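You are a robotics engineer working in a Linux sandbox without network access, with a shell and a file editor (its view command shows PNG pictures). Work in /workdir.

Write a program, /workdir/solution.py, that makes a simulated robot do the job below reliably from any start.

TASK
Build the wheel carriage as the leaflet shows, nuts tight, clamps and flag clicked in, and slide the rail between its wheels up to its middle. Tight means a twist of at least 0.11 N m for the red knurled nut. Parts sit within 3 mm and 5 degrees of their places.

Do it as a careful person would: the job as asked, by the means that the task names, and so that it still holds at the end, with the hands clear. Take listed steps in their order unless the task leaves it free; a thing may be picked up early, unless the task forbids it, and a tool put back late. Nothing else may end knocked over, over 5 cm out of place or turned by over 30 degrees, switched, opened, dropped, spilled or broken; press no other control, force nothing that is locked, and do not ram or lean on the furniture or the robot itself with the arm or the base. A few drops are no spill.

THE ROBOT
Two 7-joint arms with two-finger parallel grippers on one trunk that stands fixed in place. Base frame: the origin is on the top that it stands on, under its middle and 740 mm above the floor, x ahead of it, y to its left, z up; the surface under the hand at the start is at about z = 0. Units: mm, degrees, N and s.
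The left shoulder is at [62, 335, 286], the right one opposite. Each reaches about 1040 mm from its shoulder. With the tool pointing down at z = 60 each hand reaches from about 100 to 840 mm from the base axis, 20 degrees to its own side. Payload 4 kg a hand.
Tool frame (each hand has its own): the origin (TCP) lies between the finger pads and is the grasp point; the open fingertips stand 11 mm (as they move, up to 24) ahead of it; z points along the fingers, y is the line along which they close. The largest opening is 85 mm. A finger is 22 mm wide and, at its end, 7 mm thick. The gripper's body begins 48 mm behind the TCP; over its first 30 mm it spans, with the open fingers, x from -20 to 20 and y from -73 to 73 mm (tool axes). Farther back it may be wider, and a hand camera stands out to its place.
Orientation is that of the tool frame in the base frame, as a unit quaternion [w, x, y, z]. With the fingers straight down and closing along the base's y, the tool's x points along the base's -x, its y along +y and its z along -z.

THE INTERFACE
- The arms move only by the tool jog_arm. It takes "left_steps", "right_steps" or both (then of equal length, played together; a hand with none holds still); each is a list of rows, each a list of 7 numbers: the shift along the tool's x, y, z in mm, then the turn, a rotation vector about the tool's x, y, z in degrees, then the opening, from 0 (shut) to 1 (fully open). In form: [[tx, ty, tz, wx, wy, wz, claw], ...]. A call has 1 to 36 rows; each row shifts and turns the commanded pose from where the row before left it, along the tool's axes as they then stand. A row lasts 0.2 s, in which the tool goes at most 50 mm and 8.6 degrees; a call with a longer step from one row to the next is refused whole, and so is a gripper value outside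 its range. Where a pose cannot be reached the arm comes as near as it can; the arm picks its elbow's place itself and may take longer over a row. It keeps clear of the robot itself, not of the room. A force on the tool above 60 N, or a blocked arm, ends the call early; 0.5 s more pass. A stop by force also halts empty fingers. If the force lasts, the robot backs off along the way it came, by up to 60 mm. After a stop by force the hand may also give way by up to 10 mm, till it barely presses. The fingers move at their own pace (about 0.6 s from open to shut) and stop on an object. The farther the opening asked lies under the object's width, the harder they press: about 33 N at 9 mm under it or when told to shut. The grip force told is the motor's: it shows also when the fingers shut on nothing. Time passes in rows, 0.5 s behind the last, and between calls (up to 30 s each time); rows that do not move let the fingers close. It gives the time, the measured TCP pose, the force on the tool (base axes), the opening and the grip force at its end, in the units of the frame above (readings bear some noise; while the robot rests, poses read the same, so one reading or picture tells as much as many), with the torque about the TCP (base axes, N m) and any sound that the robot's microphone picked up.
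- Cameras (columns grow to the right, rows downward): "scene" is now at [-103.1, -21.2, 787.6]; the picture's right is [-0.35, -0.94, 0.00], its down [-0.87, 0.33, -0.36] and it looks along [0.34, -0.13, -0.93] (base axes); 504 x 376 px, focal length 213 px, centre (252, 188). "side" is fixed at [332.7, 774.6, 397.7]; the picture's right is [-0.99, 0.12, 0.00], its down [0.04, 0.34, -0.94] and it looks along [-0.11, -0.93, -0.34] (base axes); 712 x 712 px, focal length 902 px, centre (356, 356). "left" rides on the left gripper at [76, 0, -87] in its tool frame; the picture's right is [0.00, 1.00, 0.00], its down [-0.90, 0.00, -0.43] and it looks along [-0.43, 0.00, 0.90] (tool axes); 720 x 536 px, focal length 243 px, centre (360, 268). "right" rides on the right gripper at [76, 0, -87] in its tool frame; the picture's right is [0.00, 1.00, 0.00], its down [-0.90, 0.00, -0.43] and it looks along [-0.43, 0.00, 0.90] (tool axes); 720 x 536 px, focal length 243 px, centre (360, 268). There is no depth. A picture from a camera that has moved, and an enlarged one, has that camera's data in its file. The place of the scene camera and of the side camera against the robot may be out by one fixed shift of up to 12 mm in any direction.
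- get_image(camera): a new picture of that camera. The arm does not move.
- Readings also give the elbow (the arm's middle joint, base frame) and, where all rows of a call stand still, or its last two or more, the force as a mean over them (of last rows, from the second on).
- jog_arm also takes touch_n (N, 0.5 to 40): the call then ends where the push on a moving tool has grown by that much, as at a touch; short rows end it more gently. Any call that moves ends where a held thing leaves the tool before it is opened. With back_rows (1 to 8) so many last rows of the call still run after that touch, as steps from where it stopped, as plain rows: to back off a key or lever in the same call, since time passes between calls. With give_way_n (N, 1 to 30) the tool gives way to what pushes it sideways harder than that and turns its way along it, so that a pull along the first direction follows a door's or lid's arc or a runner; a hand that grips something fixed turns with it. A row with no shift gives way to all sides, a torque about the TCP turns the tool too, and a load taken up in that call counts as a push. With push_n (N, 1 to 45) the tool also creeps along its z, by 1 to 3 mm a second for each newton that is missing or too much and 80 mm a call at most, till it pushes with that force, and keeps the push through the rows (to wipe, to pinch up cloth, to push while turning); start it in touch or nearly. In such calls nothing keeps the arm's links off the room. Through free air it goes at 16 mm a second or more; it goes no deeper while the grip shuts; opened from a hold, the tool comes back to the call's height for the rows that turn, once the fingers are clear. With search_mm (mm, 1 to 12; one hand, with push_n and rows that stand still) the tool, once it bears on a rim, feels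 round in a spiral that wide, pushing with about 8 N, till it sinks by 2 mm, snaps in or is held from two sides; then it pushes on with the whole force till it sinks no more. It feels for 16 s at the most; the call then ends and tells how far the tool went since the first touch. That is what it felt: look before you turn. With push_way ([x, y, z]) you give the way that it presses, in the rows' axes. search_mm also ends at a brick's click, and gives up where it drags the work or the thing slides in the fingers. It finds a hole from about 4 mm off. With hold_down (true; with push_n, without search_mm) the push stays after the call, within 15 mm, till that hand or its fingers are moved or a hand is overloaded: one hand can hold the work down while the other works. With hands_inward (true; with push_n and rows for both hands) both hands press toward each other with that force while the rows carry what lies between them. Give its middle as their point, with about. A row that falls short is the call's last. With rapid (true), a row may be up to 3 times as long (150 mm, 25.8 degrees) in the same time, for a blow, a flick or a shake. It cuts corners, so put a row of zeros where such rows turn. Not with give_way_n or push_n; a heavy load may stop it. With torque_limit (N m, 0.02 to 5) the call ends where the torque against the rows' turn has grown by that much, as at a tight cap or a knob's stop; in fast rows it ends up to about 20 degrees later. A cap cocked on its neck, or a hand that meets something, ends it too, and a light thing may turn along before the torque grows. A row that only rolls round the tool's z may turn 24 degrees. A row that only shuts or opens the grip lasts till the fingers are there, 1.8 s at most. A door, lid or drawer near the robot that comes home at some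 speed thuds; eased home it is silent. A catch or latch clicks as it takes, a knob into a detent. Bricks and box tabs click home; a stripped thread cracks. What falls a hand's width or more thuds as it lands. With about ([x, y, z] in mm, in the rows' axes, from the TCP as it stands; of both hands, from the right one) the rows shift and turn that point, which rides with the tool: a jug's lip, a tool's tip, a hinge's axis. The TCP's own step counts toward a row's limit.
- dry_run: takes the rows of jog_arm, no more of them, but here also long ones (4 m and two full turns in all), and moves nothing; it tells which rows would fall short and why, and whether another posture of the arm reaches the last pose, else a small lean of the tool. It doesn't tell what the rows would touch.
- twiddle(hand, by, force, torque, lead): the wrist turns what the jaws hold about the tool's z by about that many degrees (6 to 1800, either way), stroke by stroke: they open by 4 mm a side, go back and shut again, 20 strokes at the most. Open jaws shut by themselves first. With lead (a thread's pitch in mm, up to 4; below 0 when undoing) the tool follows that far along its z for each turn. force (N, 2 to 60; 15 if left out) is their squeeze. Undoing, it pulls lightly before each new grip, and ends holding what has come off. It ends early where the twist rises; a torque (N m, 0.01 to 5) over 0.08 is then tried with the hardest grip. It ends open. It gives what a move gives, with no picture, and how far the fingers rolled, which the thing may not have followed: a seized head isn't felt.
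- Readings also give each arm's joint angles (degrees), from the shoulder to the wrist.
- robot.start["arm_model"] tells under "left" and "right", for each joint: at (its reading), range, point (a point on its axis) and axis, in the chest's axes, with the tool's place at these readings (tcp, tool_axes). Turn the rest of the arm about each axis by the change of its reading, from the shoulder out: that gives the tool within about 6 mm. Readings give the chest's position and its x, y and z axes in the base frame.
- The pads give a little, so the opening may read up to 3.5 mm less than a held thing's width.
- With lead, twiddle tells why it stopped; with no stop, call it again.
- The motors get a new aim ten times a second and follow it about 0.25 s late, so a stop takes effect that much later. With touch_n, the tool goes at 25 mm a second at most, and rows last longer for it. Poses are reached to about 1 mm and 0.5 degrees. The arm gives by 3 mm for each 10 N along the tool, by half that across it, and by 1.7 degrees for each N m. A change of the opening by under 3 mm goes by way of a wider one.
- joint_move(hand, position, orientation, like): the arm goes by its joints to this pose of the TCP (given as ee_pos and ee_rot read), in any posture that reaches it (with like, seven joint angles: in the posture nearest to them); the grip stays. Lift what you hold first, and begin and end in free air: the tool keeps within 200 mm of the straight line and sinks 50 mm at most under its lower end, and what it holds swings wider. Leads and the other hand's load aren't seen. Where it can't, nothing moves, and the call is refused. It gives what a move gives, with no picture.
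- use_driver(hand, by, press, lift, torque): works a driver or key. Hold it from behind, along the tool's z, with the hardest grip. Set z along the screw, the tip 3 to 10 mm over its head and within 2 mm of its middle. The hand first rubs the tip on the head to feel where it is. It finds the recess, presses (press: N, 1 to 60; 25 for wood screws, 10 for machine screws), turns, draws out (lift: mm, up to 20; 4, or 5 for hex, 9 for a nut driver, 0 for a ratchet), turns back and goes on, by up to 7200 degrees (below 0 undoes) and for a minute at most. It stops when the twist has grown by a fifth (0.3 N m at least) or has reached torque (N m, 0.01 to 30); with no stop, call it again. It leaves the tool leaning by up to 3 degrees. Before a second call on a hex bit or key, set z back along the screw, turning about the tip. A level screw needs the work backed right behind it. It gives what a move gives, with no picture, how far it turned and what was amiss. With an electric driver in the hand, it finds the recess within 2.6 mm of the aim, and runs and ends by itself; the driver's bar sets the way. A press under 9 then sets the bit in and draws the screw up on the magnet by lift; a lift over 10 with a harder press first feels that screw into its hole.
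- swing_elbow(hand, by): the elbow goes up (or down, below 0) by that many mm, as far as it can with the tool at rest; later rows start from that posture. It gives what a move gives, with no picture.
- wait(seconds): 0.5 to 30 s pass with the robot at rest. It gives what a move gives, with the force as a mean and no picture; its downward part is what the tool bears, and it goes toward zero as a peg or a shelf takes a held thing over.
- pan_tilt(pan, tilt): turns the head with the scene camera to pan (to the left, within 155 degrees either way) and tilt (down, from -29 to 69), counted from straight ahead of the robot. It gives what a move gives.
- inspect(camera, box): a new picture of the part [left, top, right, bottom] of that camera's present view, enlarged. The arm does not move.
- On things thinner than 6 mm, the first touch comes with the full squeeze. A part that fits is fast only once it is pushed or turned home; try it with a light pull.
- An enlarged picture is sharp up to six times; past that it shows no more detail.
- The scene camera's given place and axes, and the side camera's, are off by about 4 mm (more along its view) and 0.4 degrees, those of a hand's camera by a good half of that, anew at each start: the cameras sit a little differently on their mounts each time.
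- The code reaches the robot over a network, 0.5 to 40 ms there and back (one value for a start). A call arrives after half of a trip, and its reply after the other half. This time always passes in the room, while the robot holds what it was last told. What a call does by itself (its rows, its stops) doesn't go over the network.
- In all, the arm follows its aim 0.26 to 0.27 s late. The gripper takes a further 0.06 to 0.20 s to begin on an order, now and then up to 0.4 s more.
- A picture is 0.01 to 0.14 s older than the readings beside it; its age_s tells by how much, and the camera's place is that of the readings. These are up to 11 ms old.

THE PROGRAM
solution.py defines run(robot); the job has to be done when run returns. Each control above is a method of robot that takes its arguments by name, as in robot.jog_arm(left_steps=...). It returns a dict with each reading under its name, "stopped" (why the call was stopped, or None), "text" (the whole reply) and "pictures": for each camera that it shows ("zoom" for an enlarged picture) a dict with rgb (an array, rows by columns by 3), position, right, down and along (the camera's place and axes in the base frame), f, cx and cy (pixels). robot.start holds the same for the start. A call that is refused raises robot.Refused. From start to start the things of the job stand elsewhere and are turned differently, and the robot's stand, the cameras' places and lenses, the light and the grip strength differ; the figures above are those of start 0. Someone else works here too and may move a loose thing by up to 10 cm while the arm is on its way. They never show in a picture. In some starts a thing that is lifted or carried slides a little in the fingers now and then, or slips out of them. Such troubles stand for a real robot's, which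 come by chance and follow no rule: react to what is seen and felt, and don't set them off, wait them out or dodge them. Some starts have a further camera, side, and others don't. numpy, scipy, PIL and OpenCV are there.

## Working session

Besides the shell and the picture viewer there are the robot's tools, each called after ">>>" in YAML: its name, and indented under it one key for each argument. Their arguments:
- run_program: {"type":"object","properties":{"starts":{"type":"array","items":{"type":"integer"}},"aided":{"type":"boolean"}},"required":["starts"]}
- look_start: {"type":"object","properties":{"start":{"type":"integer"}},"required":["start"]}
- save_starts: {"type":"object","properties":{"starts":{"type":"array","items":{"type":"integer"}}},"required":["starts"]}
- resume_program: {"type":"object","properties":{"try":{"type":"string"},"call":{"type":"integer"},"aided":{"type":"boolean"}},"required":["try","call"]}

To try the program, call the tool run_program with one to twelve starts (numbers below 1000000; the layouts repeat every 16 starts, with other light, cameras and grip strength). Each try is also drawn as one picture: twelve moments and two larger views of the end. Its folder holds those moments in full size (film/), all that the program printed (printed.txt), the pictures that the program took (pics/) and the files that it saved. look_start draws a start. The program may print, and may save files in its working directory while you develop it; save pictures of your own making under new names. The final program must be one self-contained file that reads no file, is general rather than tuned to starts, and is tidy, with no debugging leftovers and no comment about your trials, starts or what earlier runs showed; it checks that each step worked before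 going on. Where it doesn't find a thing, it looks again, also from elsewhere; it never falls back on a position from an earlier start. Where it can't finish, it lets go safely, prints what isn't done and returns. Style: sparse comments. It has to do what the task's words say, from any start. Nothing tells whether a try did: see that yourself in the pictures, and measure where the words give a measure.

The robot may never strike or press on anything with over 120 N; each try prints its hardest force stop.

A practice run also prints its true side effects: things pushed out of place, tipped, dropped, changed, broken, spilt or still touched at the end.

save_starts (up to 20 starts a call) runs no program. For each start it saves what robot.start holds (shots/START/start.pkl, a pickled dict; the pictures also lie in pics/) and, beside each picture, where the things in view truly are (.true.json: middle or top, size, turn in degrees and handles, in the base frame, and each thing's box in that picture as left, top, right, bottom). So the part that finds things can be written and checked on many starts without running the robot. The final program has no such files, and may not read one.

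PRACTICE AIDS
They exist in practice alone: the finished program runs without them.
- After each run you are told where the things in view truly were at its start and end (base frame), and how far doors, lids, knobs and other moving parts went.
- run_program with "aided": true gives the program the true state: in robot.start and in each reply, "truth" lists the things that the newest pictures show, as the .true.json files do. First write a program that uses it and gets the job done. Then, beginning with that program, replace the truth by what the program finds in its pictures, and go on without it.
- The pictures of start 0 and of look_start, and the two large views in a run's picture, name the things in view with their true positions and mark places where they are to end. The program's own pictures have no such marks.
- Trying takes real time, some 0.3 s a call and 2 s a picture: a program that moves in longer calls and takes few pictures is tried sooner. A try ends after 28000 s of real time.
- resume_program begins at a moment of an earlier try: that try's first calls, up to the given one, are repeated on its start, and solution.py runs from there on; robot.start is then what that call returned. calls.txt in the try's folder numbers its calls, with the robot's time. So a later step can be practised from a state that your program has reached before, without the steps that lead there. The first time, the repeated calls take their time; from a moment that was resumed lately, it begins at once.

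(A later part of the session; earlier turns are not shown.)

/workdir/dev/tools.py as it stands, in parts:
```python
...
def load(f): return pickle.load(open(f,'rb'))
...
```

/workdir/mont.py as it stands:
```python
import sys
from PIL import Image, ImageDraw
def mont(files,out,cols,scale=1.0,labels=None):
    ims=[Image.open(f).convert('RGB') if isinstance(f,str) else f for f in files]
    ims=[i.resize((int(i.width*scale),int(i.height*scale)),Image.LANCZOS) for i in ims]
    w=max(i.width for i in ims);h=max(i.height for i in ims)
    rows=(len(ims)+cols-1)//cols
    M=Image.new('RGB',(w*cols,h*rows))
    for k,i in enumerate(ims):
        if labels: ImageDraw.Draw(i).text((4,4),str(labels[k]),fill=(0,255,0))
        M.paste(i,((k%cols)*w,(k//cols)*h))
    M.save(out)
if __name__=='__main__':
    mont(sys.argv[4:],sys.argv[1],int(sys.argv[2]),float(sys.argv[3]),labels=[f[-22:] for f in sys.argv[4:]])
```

View /workdir/end043_a.png

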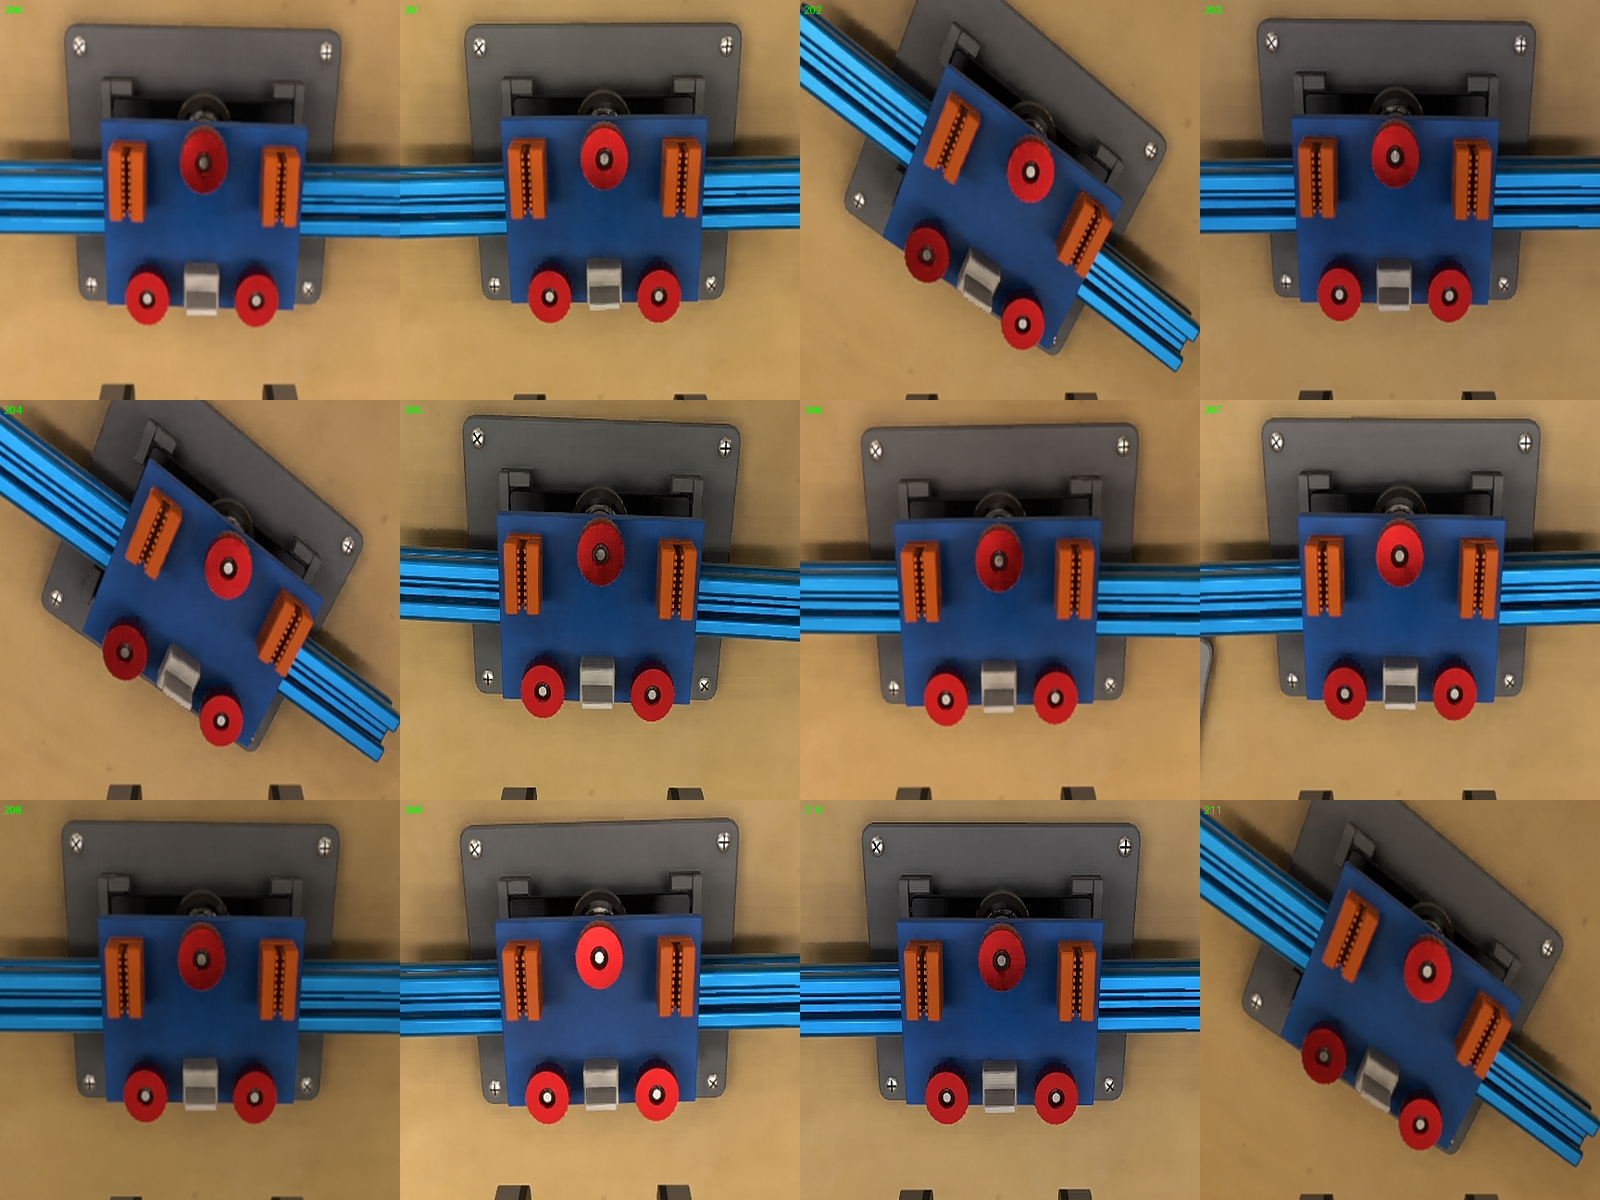

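View /workdir/end043_b.png

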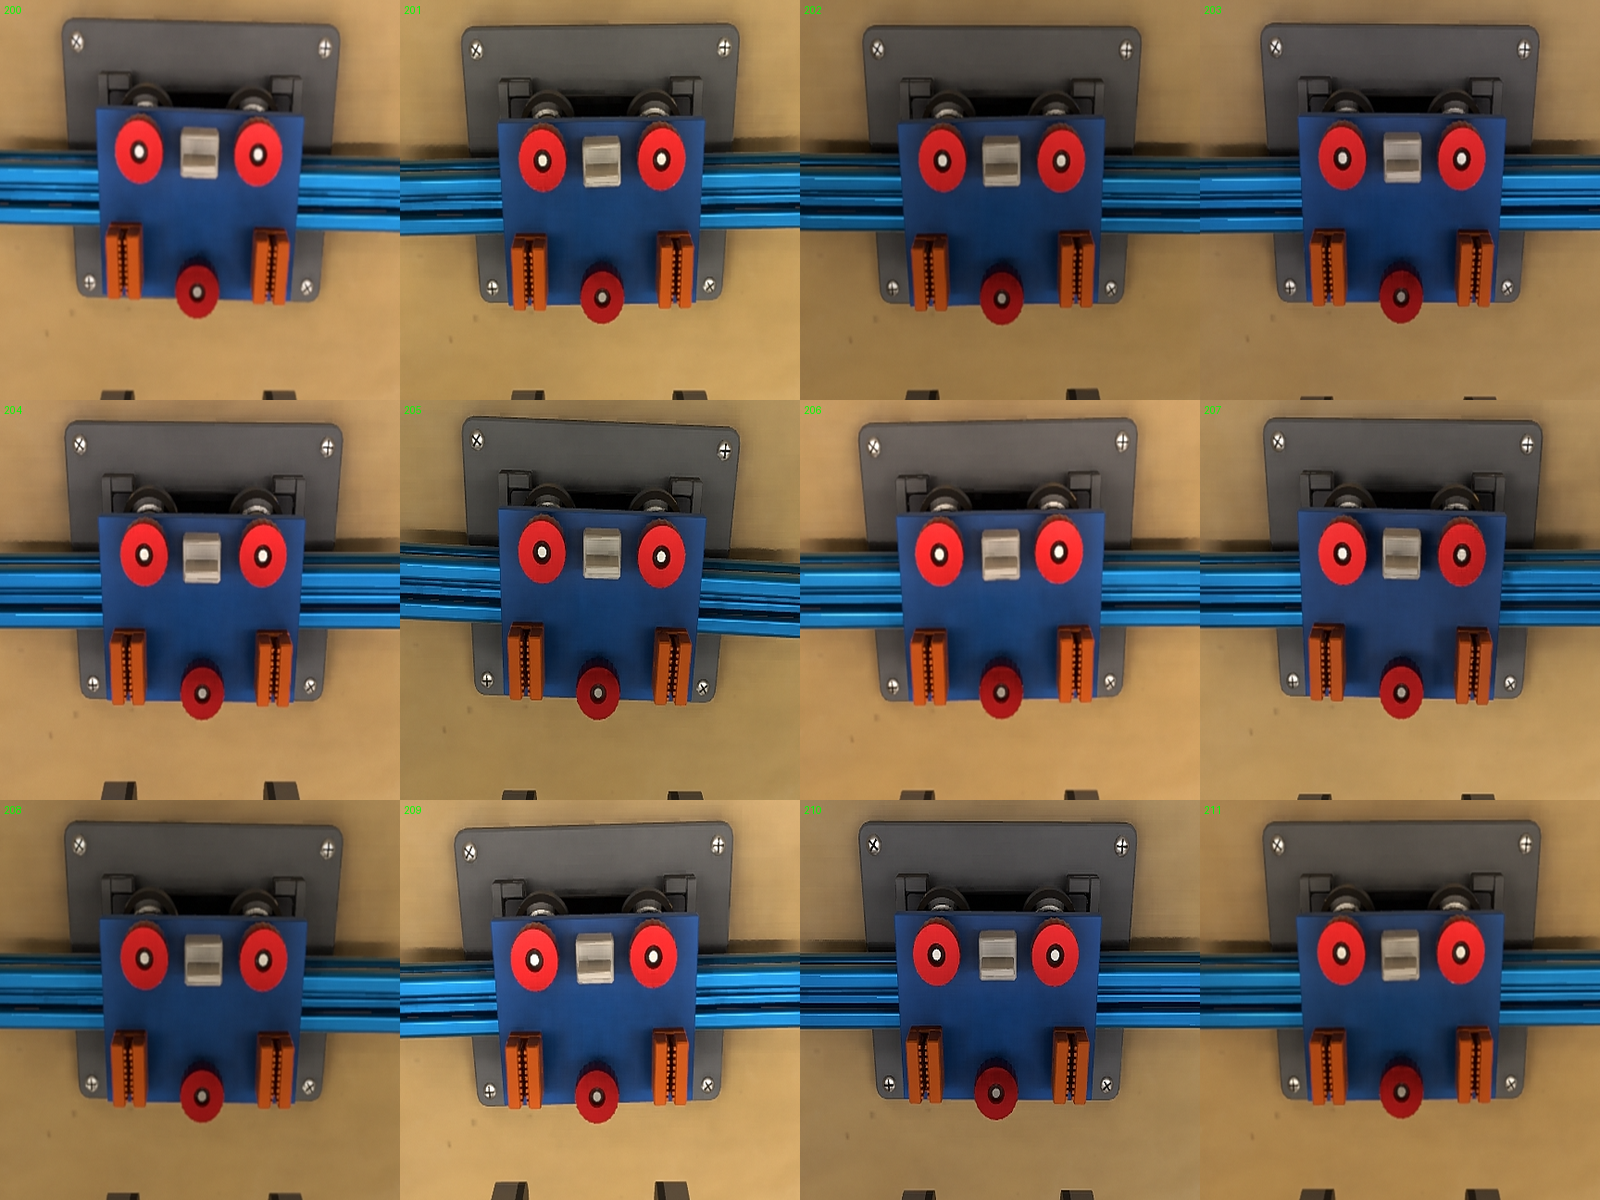

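```bash
cd /workdir && cat dev/p6_handling.py; cat runs/043_start202/pics/$(ls runs/043_start202/pics | grep zoom.json | head -1)
```

```text
# ---------------------------------------------------------------- finding and holding parts

PAD = 11.0
MOST_LEAN = 60.0
Place = collections.namedtuple("Place", "paths solids floor")
Place.__doc__ = """Where a part is to go: its poses on each way there, what stands near, and the lowest level for the fingertips."""


class Slipped(Trouble):
    """The part has left the fingers."""


def pads_on_face(grip, angle, floors):
    """Lays the pads on a part's faces, turned by an angle about the closing line, with their tips above the floors.

    A floor is the row (normal, -level) in the part's frame. Gives the tool's pose in that frame and a price.
    """
    T = downward([0, 0, 0], grip.direction, angle)
    x, y, z = T[:3, :3].T
    middle = grip.along * heading(grip.direction) + (grip.low + grip.high) / 2 * UP
    face = np.array([a * grip.length * heading(grip.direction) + b * (grip.high - grip.low) * UP
                     for a, b in itertools.product(np.linspace(-0.5, 0.5, 9), repeat=2)])
    aside = np.arange(-9, 9.1)
    depth = np.full(len(aside), (face @ z).max() + 2)
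    for *normal, offset in floors:
        height = (middle + aside[:, None] * x) @ normal + offset - PAD * abs(x @ normal) - (grip.width / 2 + 8) * abs(y @ normal)
        depth = np.minimum(depth, height / -(z @ normal))
    covered = (ramp(PAD - abs(face @ x - aside[:, None]), 0, 2) * ramp(depth[:, None] - face @ z, 0, 2)).mean(1)
    k = np.argmax(covered - 0.02 * abs(aside))
    tips = middle + aside[k] * x + depth[k] * z
    return at(T, tips - tip_length(grip.width) * z), grip.price + 2 * (1 - covered[k]) + 40 * max(0.3 - covered[k], 0)


def floor_in(pose, height):
    """A level of the room in a part's frame."""
    return pose[2] - [0, 0, 0, height]


class Handler(Cell):
    """Finds loose parts, picks them up and puts them down."""

    def __init__(self, robot):
        super().__init__(robot)
        self.tray, self.bad_grasps = None, []
        self.span = self.grasped = self.source = self.lost = self.missed = None

    def floors(self, kind, point, slack=8.0):
        """The levels on which a part within slack of a point may rest."""
        if self.at_jig(point, 10):
            C = self.arm.carriage
            solids = [Solid(self.jig, 124, 100, 5.2), Solid(C, 80, 58, 16), *(thing.solid for thing in self.mounted()),
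                      *(post(C @ shift(*b), 0, BOLT_TIP) for b in BOLTS if kind in (PLATE, NUT))]
            tops = [(round(solid.corners[:, 2].max()), solid.gap(np.r_[point[:2], solid.corners[:, 2].mean()], 99)) for solid in solids]
            least = max((top for top, gap in tops if gap < 3 - slack and top < BOLT_TIP), default=0)
            return sorted({top for top, gap in [*tops, (0, 0)] if gap < slack + 25 * kind.large and top >= least})
        if kind is PLATE:
            return [15, 0]
        if self.tray is None:
            return [5.5, 0] if kind in (CLAMP, FLAG) else [0]
        tops = [thing.middle[2] + thing.kind.middle[2] for thing in self.known(RAIL) + self.known(PLATE)
                if not kind.large and thing.solid.gap(np.r_[point[:2], thing.middle[2]]) < slack + 4]
        return [5.5 if self.tray.gap(np.r_[point[:2], 2]) < 0 else 0, *tops]

    def look_for(self, kind, point, span):
        """A picture round a point. Near the jig, what could be taken for a part of this kind is painted out."""
        view, C = self.arm.look(point, span), self.arm.carriage
        layers = [(body, thing.kind is PLATE and kind.grey) for thing in self.mounted() for body in thing.bodies
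                  if kind.grey or thing.kind.cue == kind.cue]
        if kind.grey:
            layers = [(moved(self.jig, block(123.4, 99.3, 0, 5.2, 4)), True), *((moved(self.jig, body), False) for body in JIG_SCREWS),
                      (moved(C, block(90, 68, 5, 16)), True), (moved(C, oblong(78, 56, 16)), True),
                      *layers, *((moved(C, body), False) for body in bolt_shapes(self.tops))]
        if layers and self.at_jig(point, 30):
            view.erase(layers, kind is WHEEL)
        return view

    def add(self, found):
        for thing in found:
            rivals = [other for other in self.things if other.kind is thing.kind and thing.meets(other)]
            if norm((thing.middle - self.jig[:3, 3])[:2]) < 600 and all(thing.score > other.score for other in rivals):
                self.things = [other for other in self.things if other not in rivals] + [thing]

    def scan(self, point, yaw=None):
        """Notes the parts that lie on the bench round a point."""
        if self.view_from(point, 230, yaw):
            leaflet = self.furniture[0].corners
            drawings = 0.9 * leaflet + 0.1 * leaflet.mean(0)
            covers = [drawings, *(solid.corners for solid in (*self.trunk, Solid(self.jig, 84, 62, 64)))]
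            for aim in (point, point + 80 * self.arm.aim[:3, 0]):
                self.add(spot(self.arm.look(aim, 340), [kind for kind in KINDS if self.wanted[kind]], covers, self.floors))
            if self.wanted[RAIL] and not self.known(RAIL):
                self.add(spot(self.arm.picture(), [RAIL], covers, self.floors))

    def scan_jig(self, kind, yaw):
        """Notes the parts of a kind that lie on the jig or right beside it."""
        point = self.jig[:3, 3] + 20 * UP
        self.arm.opening = FULL_OPENING
        if self.view_from(point, 150 + 60 * kind.large, yaw, 60):
            found = spot(self.look_for(kind, point, 200 + 2 * kind.size[0]), [kind], [], self.floors, 0.4)
            self.add(thing for thing in found if self.at_jig(thing.middle, 15 + kind.radius))

    def lookouts(self, wider=False):
        """Points round the jig from above which the bench is seen."""
        cells = [(-230, -110), (-230, 110), (0, 110), (230, 110), (230, -110), (0, -110)]
        if wider:
            cells = [(115, 0), (400, 0), (400, 240), (-115, 0), (-400, 0), (-400, 240), (-400, -240), (-115, -240), (115, -240), (400, -240)]
        return [moved(self.jig, [u, v, 0]) for u, v in cells]

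    def survey(self):
        for point in self.lookouts():
            self.scan(point)
        plate = self.find(PLATE)
        if plate.pose[2, 3] > 10:
            frame = level(*plate.pose[:2, 3], 0, bearing(plate.pose[:2, 0]))
            self.tray = Solid(frame @ shift(36), 160, 70, 5.5)
            self.fixtures = [self.tray, Solid(frame, 60, 40, 15),
                             *(Solid(frame @ shift(u, v), 10, 12, 12) for u, v in ((65, -16), (100, -16), (82, 20)))]

    def examine(self, thing):
        """Looks at a part from close by, and from a second side unless it plainly lies flat. It may turn out to be another."""
        kind, near, views, seen = thing.kind, thing.middle, [], None
        self.arm.opening, cramped = max(self.arm.opening, 36), self.at_jig(near, 10)
        distance = max(130 if kind.large else 90, (self.carriage_height + 50 - near[2]) * cramped)
        for _ in range(2):
            yaw = bearing(self.arm.aim[:2, 0]) + 90 * np.sign(-self.arm.sign * self.arm.joints[6] or 1) if views else None
            if not any(self.view_from(near, distance + more, yaw, 20 * cramped, [self.arm] if views else None) for more in (0, 50, 100)):
                break
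            views.append(self.look_for(kind, near, max(3 * kind.radius, 80)))
            seen = locate(views, kind, near, self.floors)
            if seen and not cramped:
                if (kind.large or kind.ring and seen.tilt < 1) and seen.score > SURE + 0.35 * (kind is PLATE):
                    break
                near = seen.middle
        if seen is None:
            return False
        if kind.grey and seen.score < SURE and not cramped:
            rivals = [locate(views, other, near, self.floors) for other in KINDS if other.grey and other is not kind and self.wanted[other]]
            seen = max(filter(None, [seen, *rivals]), key=lambda one: one.score)
        thing.kind, thing.pose, thing.score, thing.examined = seen.kind, seen.pose, 1 + seen.score, True
        return seen.kind is kind

    def searches(self, kind):
        """Looks round, a picture at a time: first where the last part fell, then on the jig and ever farther off."""
        yaw, fell = bearing(self.arm.aim[:2, 0]), [self.lost.middle * [1, 1, 0]] if self.lost and self.lost.kind is kind else []
        yield from (self.scan(point) for point in fell if not self.at_jig(point, 20))
        yield self.scan_jig(kind, None)
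        points = self.lookouts()
        while points:
            yield self.scan(points.pop(np.argmin([norm(point - self.arm.aim[:3, 3]) for point in points])))
        yield self.scan_jig(kind, yaw + 90)
        yield from (self.scan(point) for point in self.lookouts(wider=True))
        yield self.scan_jig(kind, yaw - 90)
        yield from (self.scan(point, bearing(point) + 90) for point in self.lookouts())

    def find(self, kind):
        """A loose part of a kind, seen from close by. Where parts are missing, they are searched for."""
        failures = []
        for searched, _ in enumerate(itertools.chain([None], self.searches(kind))):
            while len(known := self.known(kind)) == self.wanted[kind] or known and searched >= 9:
                thing = min(known, key=lambda thing: norm(thing.middle - self.jig[:3, 3]))
                near = thing.middle
                repeated = sum(norm((near - other)[:2]) < 12 for other in failures)
                if repeated < 2 + searched // 10 and self.examine(thing):
                    self.lost = None
                    return thing
                if thing.kind is kind:
                    self.things.remove(thing)
                    failures.append(near)
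                    if not repeated and len(failures) < 4 and not self.at_jig(near, 10):
                        self.scan(near * [1, 1, 0])
        raise Trouble(f"no {kind.name} is to be found")

    def holds(self, thing, place):
        """The ways to hold a part where it lies and at a place, as (price, poses that it may count as, hold, grip)."""
        kind, goal, found = thing.kind, place.paths[0][-1], []
        copies = kind.copies(thing.pose)
        grips = kind.grips + [grip._replace(price=grip.price + 0.6 * abs(aside), along=grip.along + aside)
                              for grip in kind.grips for aside in (-7, -5, 5, 7) if not kind.large]
        for poses, grip in itertools.product([copies] if thing.tilt < 0.1 else [[T] for T in copies], grips):
            pose, own = poses[0], np.array([0, 0, 1, -grip.lowest])
            if abs(pose[2, :3] @ heading(grip.direction + 90)) > 0.3 + 0.2 * kind.large:
                continue
            floors = [floor_in(pose, 1.2), own if thing.tilt < 20 else floor_in(pose, kind.bottom(pose) + 1.2),
                      own if place.floor is None else floor_in(goal, place.floor)]
            for angle in np.arange(-180, 180, 11.25):
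                way = downward([0, 0, 0], grip.direction, angle)[:3, 2]
                leans = np.array([angle_between(T[:3, :3] @ way, -UP) for T in (pose, goal)])
                if leans.max() < MOST_LEAN:
                    hold, price = pads_on_face(grip, angle, floors)
                    found.append((price + leans.mean() / 9 + leans[1] / 20 * (place.floor is None), poses, hold, grip))
        return sorted(found, key=lambda one: one[0])

    def ways(self, paths, hold, opening, solids, change, slack=0.0):
        """The options of taking a hand along one of a part's paths."""
        options, shape = [], hand_shape(round(opening))
        for path in paths:
            poses = [T @ hold for T in path]
            efforts = [(arm, effort) for arm in self.usable() if (effort := self.effort(arm, poses, change)) is not None]
            if efforts and (gap := gaps(solids, [raised(T, slack) for T in poses], shape, 5).min()) > -slack / 2:
                options += [Option(effort + 3 * shortage(gap, 5), arm, poses, part=path[-1]) for arm, effort in efforts]
        return options

    def grasps(self, thing, place):
        """The options of picking a part up so that the same hand can bring it to a place."""
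        options, cramped = [], self.at_jig(thing.middle, 25 + 30 * thing.kind.large)
        solids = self.carriage_solids(thing) if cramped else self.solids(but=thing)
        body = np.c_[thing.kind.skin, np.zeros(len(thing.kind.skin))]
        for price, poses, hold, grip in self.holds(thing, place):
            if price > min((option.price + 1.5 for option in options), default=22):
                break
            picks, backs = [], (90, 60, 40, 20, 0) if cramped else (35, 0)
            paths = [[shift(*-back * (T @ hold)[:3, 2]) @ raised(T, 12 + 6 * cramped) for back in backs] + [T] for T in poses]
            paths = [path for path in paths if not cramped or all(gaps(solids, path[:-1], body) > [-1.5, -1.5, -1.5, -1.5, -4])
                     and gaps(solids, [path[-1] @ hold], hand_shape(round(grip.width)), 5)[0] > -0.4]
            for room, extra in ((14, 0), (8, 1), (4, 4)):
                picks += [way._replace(price=way.price + extra, opening=grip.width + room)
                          for way in self.ways(paths, hold, grip.width + room, solids, 2.5)]
                if min((way.price for way in picks), default=9) < 1:
                    break
            puts = self.ways(place.paths, hold, grip.width + 8, place.solids, 0.2) if picks else []
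            for pick in picks:
                if onward := [put.price for put in puts if put.arm is pick.arm]:
                    again = sum(3 * np.exp(-norm(rotvec(inv(T) @ pick.poses[-1])) / 30)
                                for T in self.bad_grasps if norm(T[:3, 3] - pick.poses[-1][:3, 3]) < 20)
                    options.append(pick._replace(price=price + pick.price + min(onward) + again, hold=hold, grip=grip))
        return options

    def bench_place(self, thing, rest, drop=0.0):
        """Free spots on the bench, within easy reach, where a part can be put down."""
        spots = [self.jig @ shift(u, v) for u in range(-280, 281, 35) for v in range(-175, 176, 35)]
        room = gaps(self.solids(but=thing), spots, np.c_[disc(thing.kind.radius + 8, 3, 16), np.zeros(16)], 20)
        prices = [4 * shortage(gap, FAR) + norm(T[:3, 3] - thing.middle) / 200 + norm(T[:3, 3] - self.jig[:3, 3]) / 200
                  + 8 * shortage(min(norm((T[:3, 3] - arm.shoulder)[:2]) for arm in self.arms), 300) + 50 * (gap < 10)
                  for T, gap in zip(spots, room)]
        chosen = []
        for k in np.argsort(prices):
            if len(chosen) < 3 and all(norm(spots[k][:3, 3] - T[:3, 3]) > 100 for T in chosen):
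                chosen.append(spots[k])
        ends = [raised(T, drop) @ turn(z=yaw) @ rest for T in chosen for yaw in range(0, 360, 30)]
        return Place([[raised(T, 25), T] for T in ends], self.solids(but=thing), 1.2)

    def pick(self, thing, options):
        """Closes the fingers on a part and lifts it."""
        self.missed = Thing(thing.kind, thing.pose)
        kind, best = thing.kind, self.take_best(options)
        if best is None:
            raise Trouble(f"the {kind.name} cannot be reached")
        arm, (above, *_, near, grasp), grip = best.arm, best.poses, best.grip
        touched = arm.follow(arm.steps(above, near, 5) + arm.steps(near, grasp, 3), 2, touch_n=5)
        if touched and arm.pose[2, 3] > grasp[2, 3] + 2:
            self.bad_grasps += [grasp, grasp @ turn(z=180)]
            raise Trouble(f"the fingers met something above the {kind.name}")
        view = self.look_for(kind, thing.middle, max(2.4 * kind.radius, 45))
        share, pose = refit(view, kind, best.part, [np.zeros(3), *disc(2, 0, 4)], [1.5, 1.5, 0, 0, 0, 3 * bool(kind.period)], shift())
        if any(other.solid.gap(np.linspace(view.eye, thing.middle, 30)).min() < 0 for other in self.mounted()):
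            pose = best.part
        elif share + presence(view, kind, pose) / 2 < 0.55 or norm(pose[:3, 3] - best.part[:3, 3]) > 4.5:
            raise Trouble(f"the {kind.name} is not between the fingers")
        part = inv(view.tool) @ pose
        middle, closing = moved(part, kind.middle), part[:3, :3] @ heading(grip.direction + 90)
        square = swing_to(closing, [0, np.sign(closing[1]), 0])
        self.grasped = arm.grip(0)
        if not grip.width - 4 < self.grasped < grip.width + 1.5:
            arm.grip(best.opening)
            raise Trouble(f"the fingers did not close on the {kind.name} as they should")
        self.things = [other for other in self.things if not thing.meets(other)]
        thing.hold = inv(shift(middle[0], 0, middle[2]) @ square @ shift(*-middle) @ part)
        self.held, self.span, self.source, self.missed = thing, grip.width, pose, None
        aside = self.way_out(arm.steps(grasp, near, 4))
        poses = arm.steps(arm.aim, aside @ arm.aim, 2) if aside[:3, 3].any() else []
        arm.follow(poses + arm.steps(aside @ arm.aim, aside @ near, 4) + arm.steps(aside @ near, aside @ above, 18))
        self.still_held()

    def way_out(self, rise):
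        """The shift that lets a part just gripped among the built ones rise through these poses without catching them."""
        def room(T):
            return min(gaps(solids, [T @ pose for pose in rise], self.shape(self.arm), 3).min(), 2.5) - 0.1 * norm(T[:3, 3])

        solids, place = [thing.solid for thing in self.mounted()], moved(inv(self.arm.carriage), self.held.middle)
        if self.held.kind.large or norm(BOLTS - place[:2], axis=1).min() < 5:
            return shift()
        return max([shift(), *(shift(*p) for p in lathe((2, 0.5), (4, 0.5), (7, 0.5), corners=12))], key=room)

    def still_held(self):
        thing = self.held
        thing.pose = self.arm.pose @ inv(thing.hold)
        if self.arm.width < self.grasped - 4:
            self.held, self.lost = None, thing
            raise Slipped(f"the {thing.kind.name} slipped out of the fingers")

    def regrip(self, pose):
        """Feels for the part that has just slipped at a pose below the hand, and holds it again if it is there."""
        arm, grasp = self.arm, pose @ self.lost.hold
        arm.grip(self.span + 10)
        arm.line(at(grasp, [*grasp[:2, 3], arm.aim[2, 3]]), 4, 1)
        if arm.line(grasp, 3, 1, touch_n=4) and arm.pose[2, 3] > grasp[2, 3] + 2:
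            return False
        if abs(arm.grip(self.span - 5) - self.grasped) > 2:
            return False
        arm.grip(0)
        self.held, self.lost = self.lost, None
        self.still_held()
        return True

    def check_hold(self, view):
        """Measures how the part sits in the fingers now."""
        thing, kind = self.held, self.held.kind
        pose, axes = view.tool @ inv(thing.hold), turn(z=bearing(view.tool[:2, 1]))
        share, seen = refine([view], kind, pose, [0.3, 1, 0, 0, 0, 0], axes)
        if norm(seen[:3, 3] - pose[:3, 3]) > 1 or share < 0.4:
            fits = [refine([view], kind, raised(pose, -sunk), [0.3, 0.7, 4, 4, 0, 0], axes) for sunk in (0, 3, 6)]
            slid = max(fits, key=lambda fit: fit[0] + presence(view, kind, fit[1]))
            share, seen = slid if slid[0] > max(share + 0.15, 0.55) else (share, seen)
        if share > 0.25:
            thing.hold = inv(seen) @ view.tool

    def carry(self, place):
        """Takes the held part to the start of one of a place's paths. Gives its pose at the end."""
        self.still_held()
        try:
            best = self.take_best(self.ways(place.paths, self.held.hold, self.span + 8, place.solids, 0, 3))
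        finally:
            self.still_held()
        if best is None:
            raise Trouble(f"the {self.held.kind.name} cannot be brought to its place")
        return best.part

    def lower(self, pose, pace, force):
        """Takes the held part towards a pose till it touches. Gives the height that it then has above the pose."""
        self.arm.line(pose @ self.held.hold, pace, 1, touch_n=force)
        self.still_held()
        return self.held.pose[2, 3] - pose[2, 3]

    def let_go(self, rise):
        self.arm.grip(self.span + 8)
        self.held = None
        self.arm.line(raised(self.arm.aim, rise), 15)

    def put_down(self, place):
        thing, pose = self.held, self.carry(place)
        self.check_hold(self.arm.look(thing.middle, max(2.4 * thing.kind.radius, 45)))
        self.lower(raised(pose, -3 * (thing.kind.bottom(pose) < 1)), 2, 3)
        self.let_go(45)
        thing.pose = raised(thing.pose, -thing.kind.bottom(thing.pose))
        self.things.append(thing)

    def relay(self, thing):
        """Grasps and a place on the bench that set a part upright, or else lay it where that can be done."""
        kind = thing.kind
        rest = kind.rests[int(thing.tilt > 135 and not kind.large)][0]
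        places = [self.bench_place(thing, rest, drop) for drop in (0, 7)[:1 + kind.ring]]
        options, place = min(((self.grasps(thing, place), place) for place in places),
                             key=lambda one: min((option.price for option in one[0]), default=np.inf))
        for _, (pose, *_), hold, grip in self.holds(thing, places[-1])[:4]:
            if options:
                break
            place = self.bench_place(thing, kind.resting(at(pose, [0, 0, 0])))
            if paths := [path for path in place.paths
                         if any(way.price < 1 for way in self.ways([path], hold, grip.width + 14, place.solids, 0, 1))]:
                place = place._replace(paths=paths)
                options = self.grasps(thing, place)
        return options, place

    def draw_clear(self, thing):
        """Pinches a small part that lies against something with the edges of the pads, and draws it into the open."""
        opening, foot = round(thing.kind.size.max() + 14), shift(*thing.middle[:2], min(self.floors(thing.kind, thing.middle, 1.5)))
        solids = self.carriage_solids(thing) if self.at_jig(thing.middle, 25) else self.solids(but=thing)
        shape, options = np.vstack([hand_shape(opening), hand_shape(0)]), []
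        for yaw, side, far in itertools.product(np.arange(0, 360, 7.5), (0, 180), (32, 22, 14)):
            path = [foot @ turn(z=yaw) @ shift(out, 0, up) for out, up in ((far, 45), (far, 0), (far / 2, 0), (4, 0))]
            for way in self.ways([path], downward([PAD - 3, 0, 1.5 + tip_length(0)], side), opening, solids, 2.5):
                if (gap := gaps(solids, way.poses, shape, 20).min()) > 0:
                    options.append(way._replace(price=way.price + 8 * shortage(gap, 20) - far / 10, opening=opening))
        if (best := self.take_best(options)) is None:
            return False
        arm, (above, outside, _, near) = best.arm, best.poses
        inside = shift(*-4 * best.part[:3, 0]) @ near
        if not arm.line(outside, 4, 1, touch_n=5):
            arm.line(inside, 2, 2, touch_n=3)
            if arm.grip(0) > 3:
                thing.pose = outside @ inv(inside) @ thing.pose
            arm.line(raised(outside, 0.5), 4, 1, touch_n=6)
            arm.grip(opening)
        arm.line(above, 15)
        self.missed = None
        return True

    def fetch(self, kind, place_for):
        """Picks up a part for a place. One that lies wrongly or out of the way is first put down elsewhere."""
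        for _ in range(7):
            thing = self.find(kind)
            if self.missed and thing.meets(self.missed) and not kind.large and self.draw_clear(thing):
                continue
            if kind.ring and kind is not NUT and thing.tilt > 150:
                thing.pose = thing.pose @ shift(*kind.middle) @ HEAD @ shift(*-kind.middle)
            if thing.tilt < 30 and (options := self.grasps(thing, place_for(thing))):
                return self.pick(thing, options)
            options, place = self.relay(thing)
            self.pick(thing, options)
            self.put_down(place)
        raise Trouble(f"the {kind.name} cannot be taken the right way up")

    def back_off(self):
        """Draws the hand clear and puts down what it holds."""
        arm = self.arm
        if self.held is None:
            arm.grip(min(max(arm.opening, arm.width + 6), FULL_OPENING))
        arm.line(arm.within_reach(raised(arm.aim, max(125 - arm.aim[2, 3], 0))), 5, 1, touch_n=15)
        if self.held is not None:
            with contextlib.suppress(Trouble):
                self.put_down(self.bench_place(self.held, self.held.kind.rests[0][0]))
        if self.held is not None:
            self.put_down(Place([[raised(self.source, 25), self.source]], [], None))
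{"position": [283.3, -165.8, 241.9], "right": [-0.1001, 0.995, 0.0069], "down": [0.8998, 0.0875, 0.4272], "along": [0.4245, 0.049, -0.9041], "f": 567.1, "cx": 365.8, "cy": 489.4, "age_s": 0.018}
```

```bash
cd /workdir && python - <<'E'
import glob,json,numpy as np
from mont import mont
from PIL import Image
for s in range(200,212):
    fs=sorted(glob.glob(f'runs/043_start{s}/pics/*.png'),key=lambda p:int(p.split('/')[-1].split('_')[0]))
    seq=''
    for f in fs:
        j=json.load(open(f[:-4]+'.json'))
        z=j['position'][2]
        if 'zoom' not in f: c='.'
        elif j['f']<700 and z>230: c='S'
        elif z<135: c='p'
        else: c='e'
        seq+=c
    print(s,len(fs),seq.count('p'),seq)
def m(s):
    fs=sorted(glob.glob(f'runs/043_start{s}/pics/*_zoom.png'),key=lambda p:int(p.split('/')[-1].split('_')[0]))
    ims=[Image.open(f).convert('RGB').resize((128,128),Image.LANCZOS) for f in fs]
    mont(ims,f'seq043_{s}.png',14,1.0,[f.split('/')[-1].split('_')[0] for f in fs])
for s in range(200,212): m(s)
E
```

```text
200 99 18 ....SeSeSeSeSS.SS.SSSSSSSSeepeepeepeepeepeeepeepeeepeepeepSSepeeepeeeeeeepeeeepeeeeepeeepeeepeep.SS
201 93 15 ....SeSeSeSeSS.SS.SSSSSSSSeepeepeepeepeepeepeeeeepeepeepeepeeeeepeeeeepeeeeeepeeepeeeeeeep.SS
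202 148 24 ....SeSeSeSeSS.SS.SSSSSSSSeepeepSSSSSSSSSeSSSSSSSepeepeepSeeppepeeSSepeepeepeepeepeepeeSSeepeepeepeeepeeeeeepeeeeSSeeeepeeeeeeeepeeepeeepeeeeeeep.SS
203 107 20 ....SeSeSeSeSS.SS.SSSSSSSSeepeepeepeepeepeeepeepeepeeSSepeepeepeepeeeepeeeepeeeeepeeepeeepeeepeeepeep.SS.SS
204 112 20 ....SeSeSeSeSS.SSSSSSSSSSeepeepeepeeSSepeepeepeepeepeepSSepeepeepeepeeeeeeeeepeeeeepeeeeeepeeepeeeepeepeep.SS.SS
205 90 18 ....SeSeSeSeSS.SSSSSSSSSSeepeepeepeepeepeepeeepeepeepeepeepeeeepeeeepeeeeepeeepeeppeeep.SS
206 89 17 ....SeSeSeSeSS.SSSSSSSSSSeepeepeepeepeepeepeeepeepeepeepeepeeeepeeeepeeeeepeeepeeepeep.SS
207 102 19 ....SeSeSeSeSS.SS.SSSSSSSSeepeeSSppeepeepeepeepeepeepeepeepeepeepeeeeepeeeepeeeeepeeepeeepeep.SS.SS.SS
208 96 18 ....SeSeSeSeSS.SSSSSSSSSSeepeepeepeeepeeSSepeepeepeepeeepeepeepeepeeeepeeeepeeeeepeeepeeepeep.SS
209 93 17 ....SeSeSeSeSS.SSSSSSSSSSeepeepeepeepeepeepeepeepeeepeepeepeeeepeeeepeeeeepeeepeeepeeeeeep.SS
210 104 19 ....SeSeSeSeSS.SS.SSSSSSSSeepeepeepSSSepeepeeepeepeepeepeepeepeepeeeepSSeeSSepeeeepeeeeepeeepeeepeeep.SS
211 95 17 ....SeSeSeSeSS.SS.SSSSSSSSeepeepeepeepeepeepeepeepeeepeepeepeeeeeeepeeeeepeeeeeepeeepeeepeep.SS
```

View /workdir/seq043_202.png

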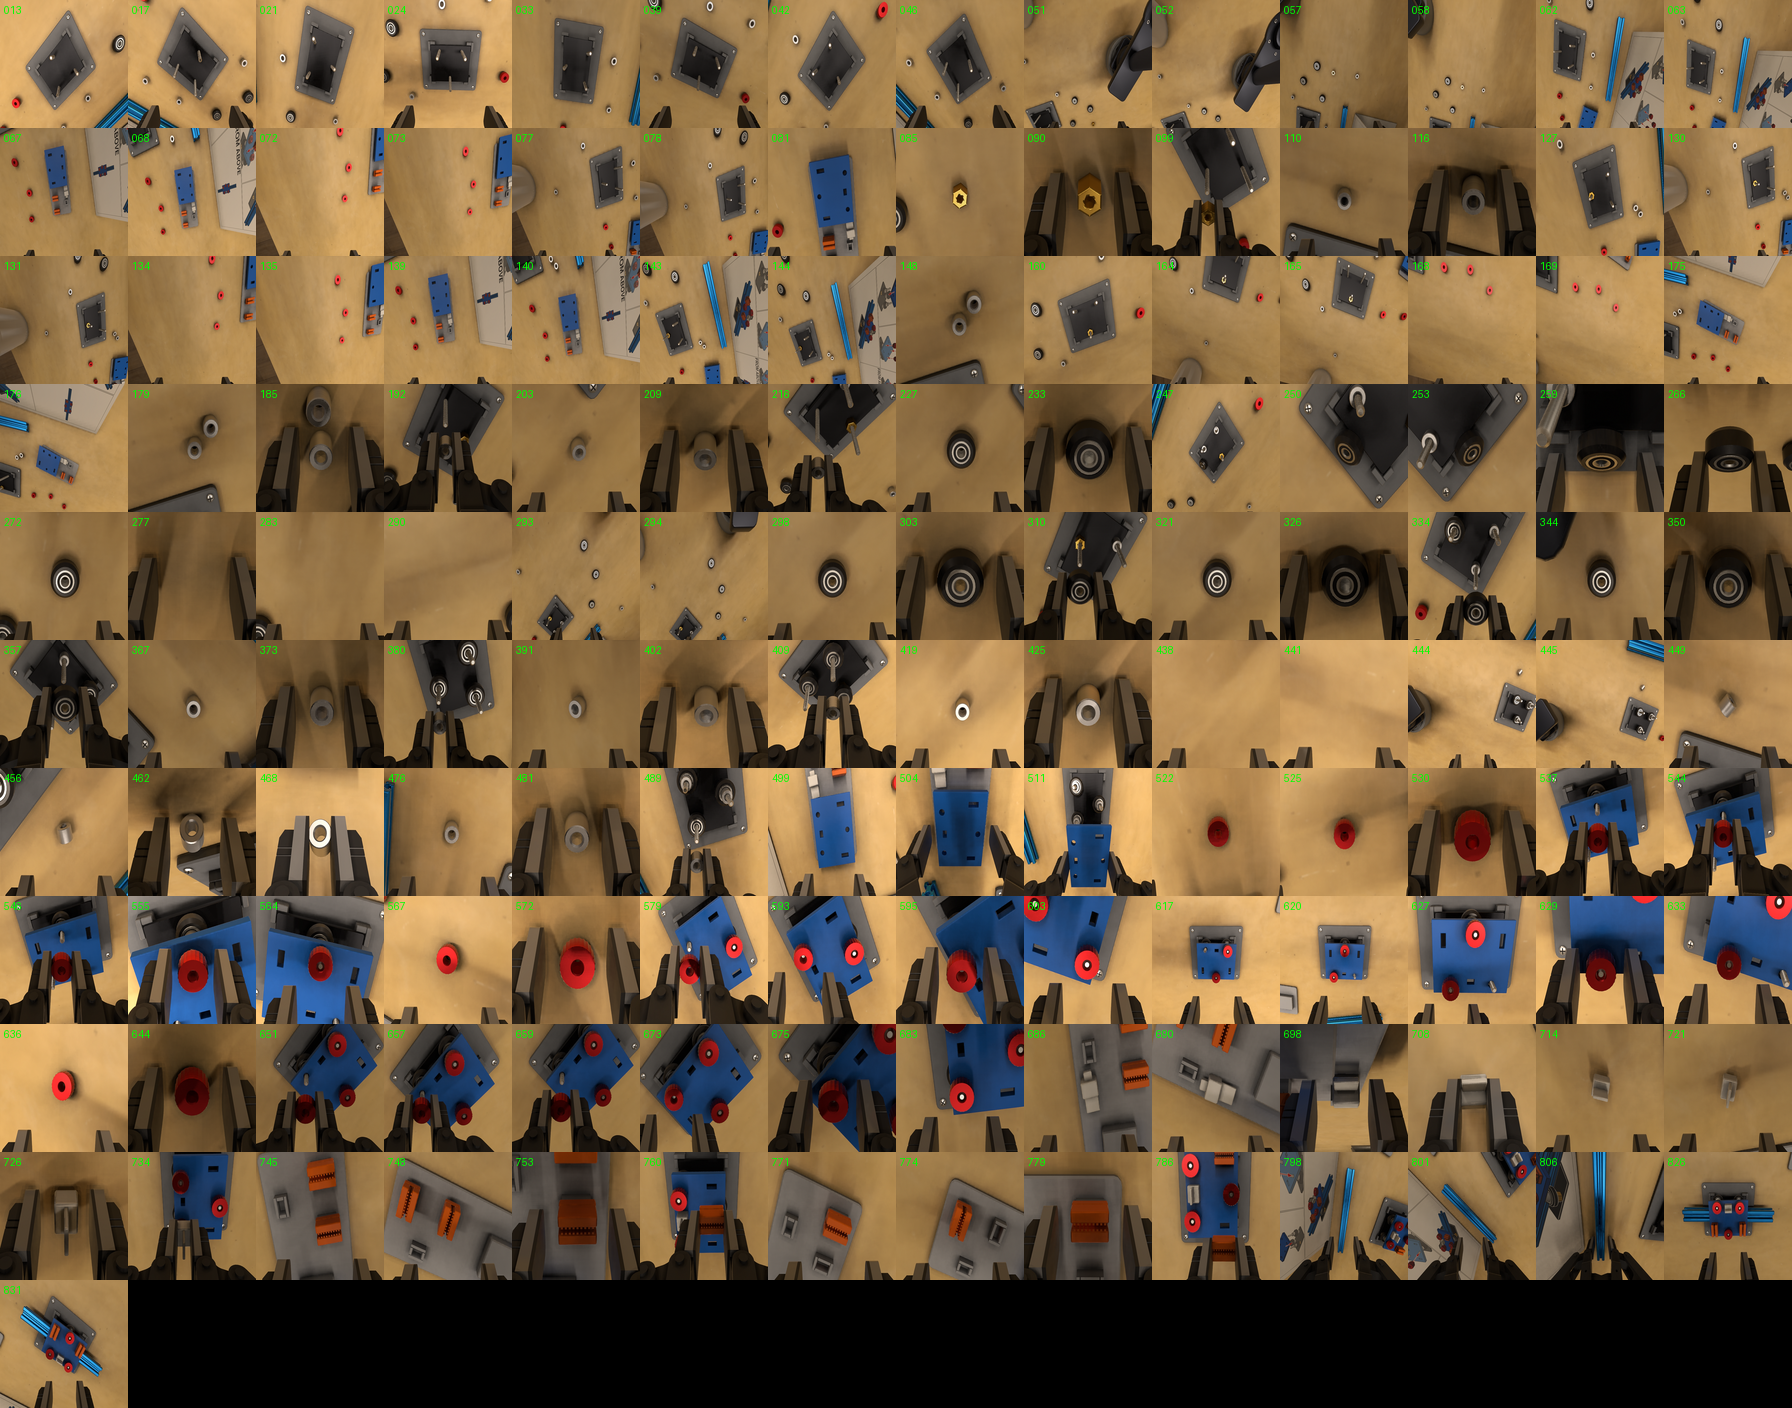

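```bash
cd /workdir && python - <<'E'
import glob,json,numpy as np
from mont import mont
from PIL import Image
def load(s): return sorted(glob.glob(f'runs/043_start{s}/pics/*.png'),key=lambda p:int(p.split('/')[-1].split('_')[0]))
def code(f):
    j=json.load(open(f[:-4]+'.json')); z=j['position'][2]
    return '.' if 'zoom' not in f else 'S' if j['f']<700 and z>230 else 'p' if z<135 else 'e'
ims=[];lb=[]
for s in (200,203,204,207,208,210):
    fs=load(s); seq=''.join(map(code,fs))
    import re
    for m in re.finditer('S+',seq):
        if m.start()>28 and seq[m.start()-1]!='.':
            a=m.start()-5
            for f in fs[a:a+14]:
                ims.append(Image.open(f).convert('RGB').resize((128,128),Image.LANCZOS)); lb.append(f"{s}/{f.split('/')[-1].split('_')[0]}")
mont(ims,'seq043_events.png',14,1.0,lb)
ims=[];lb=[]
for s in (201,203,204,205,207,209,210,211):
    for f in load(s)[-14:]:
        ims.append(Image.open(f).convert('RGB').resize((128,128),Image.LANCZOS)); lb.append(f"{s}/{f.split('/')[-1].split('_')[0]}")
mont(ims,'seq043_ends.png',14,1.0,lb)
E
```

```text
(no output)
```

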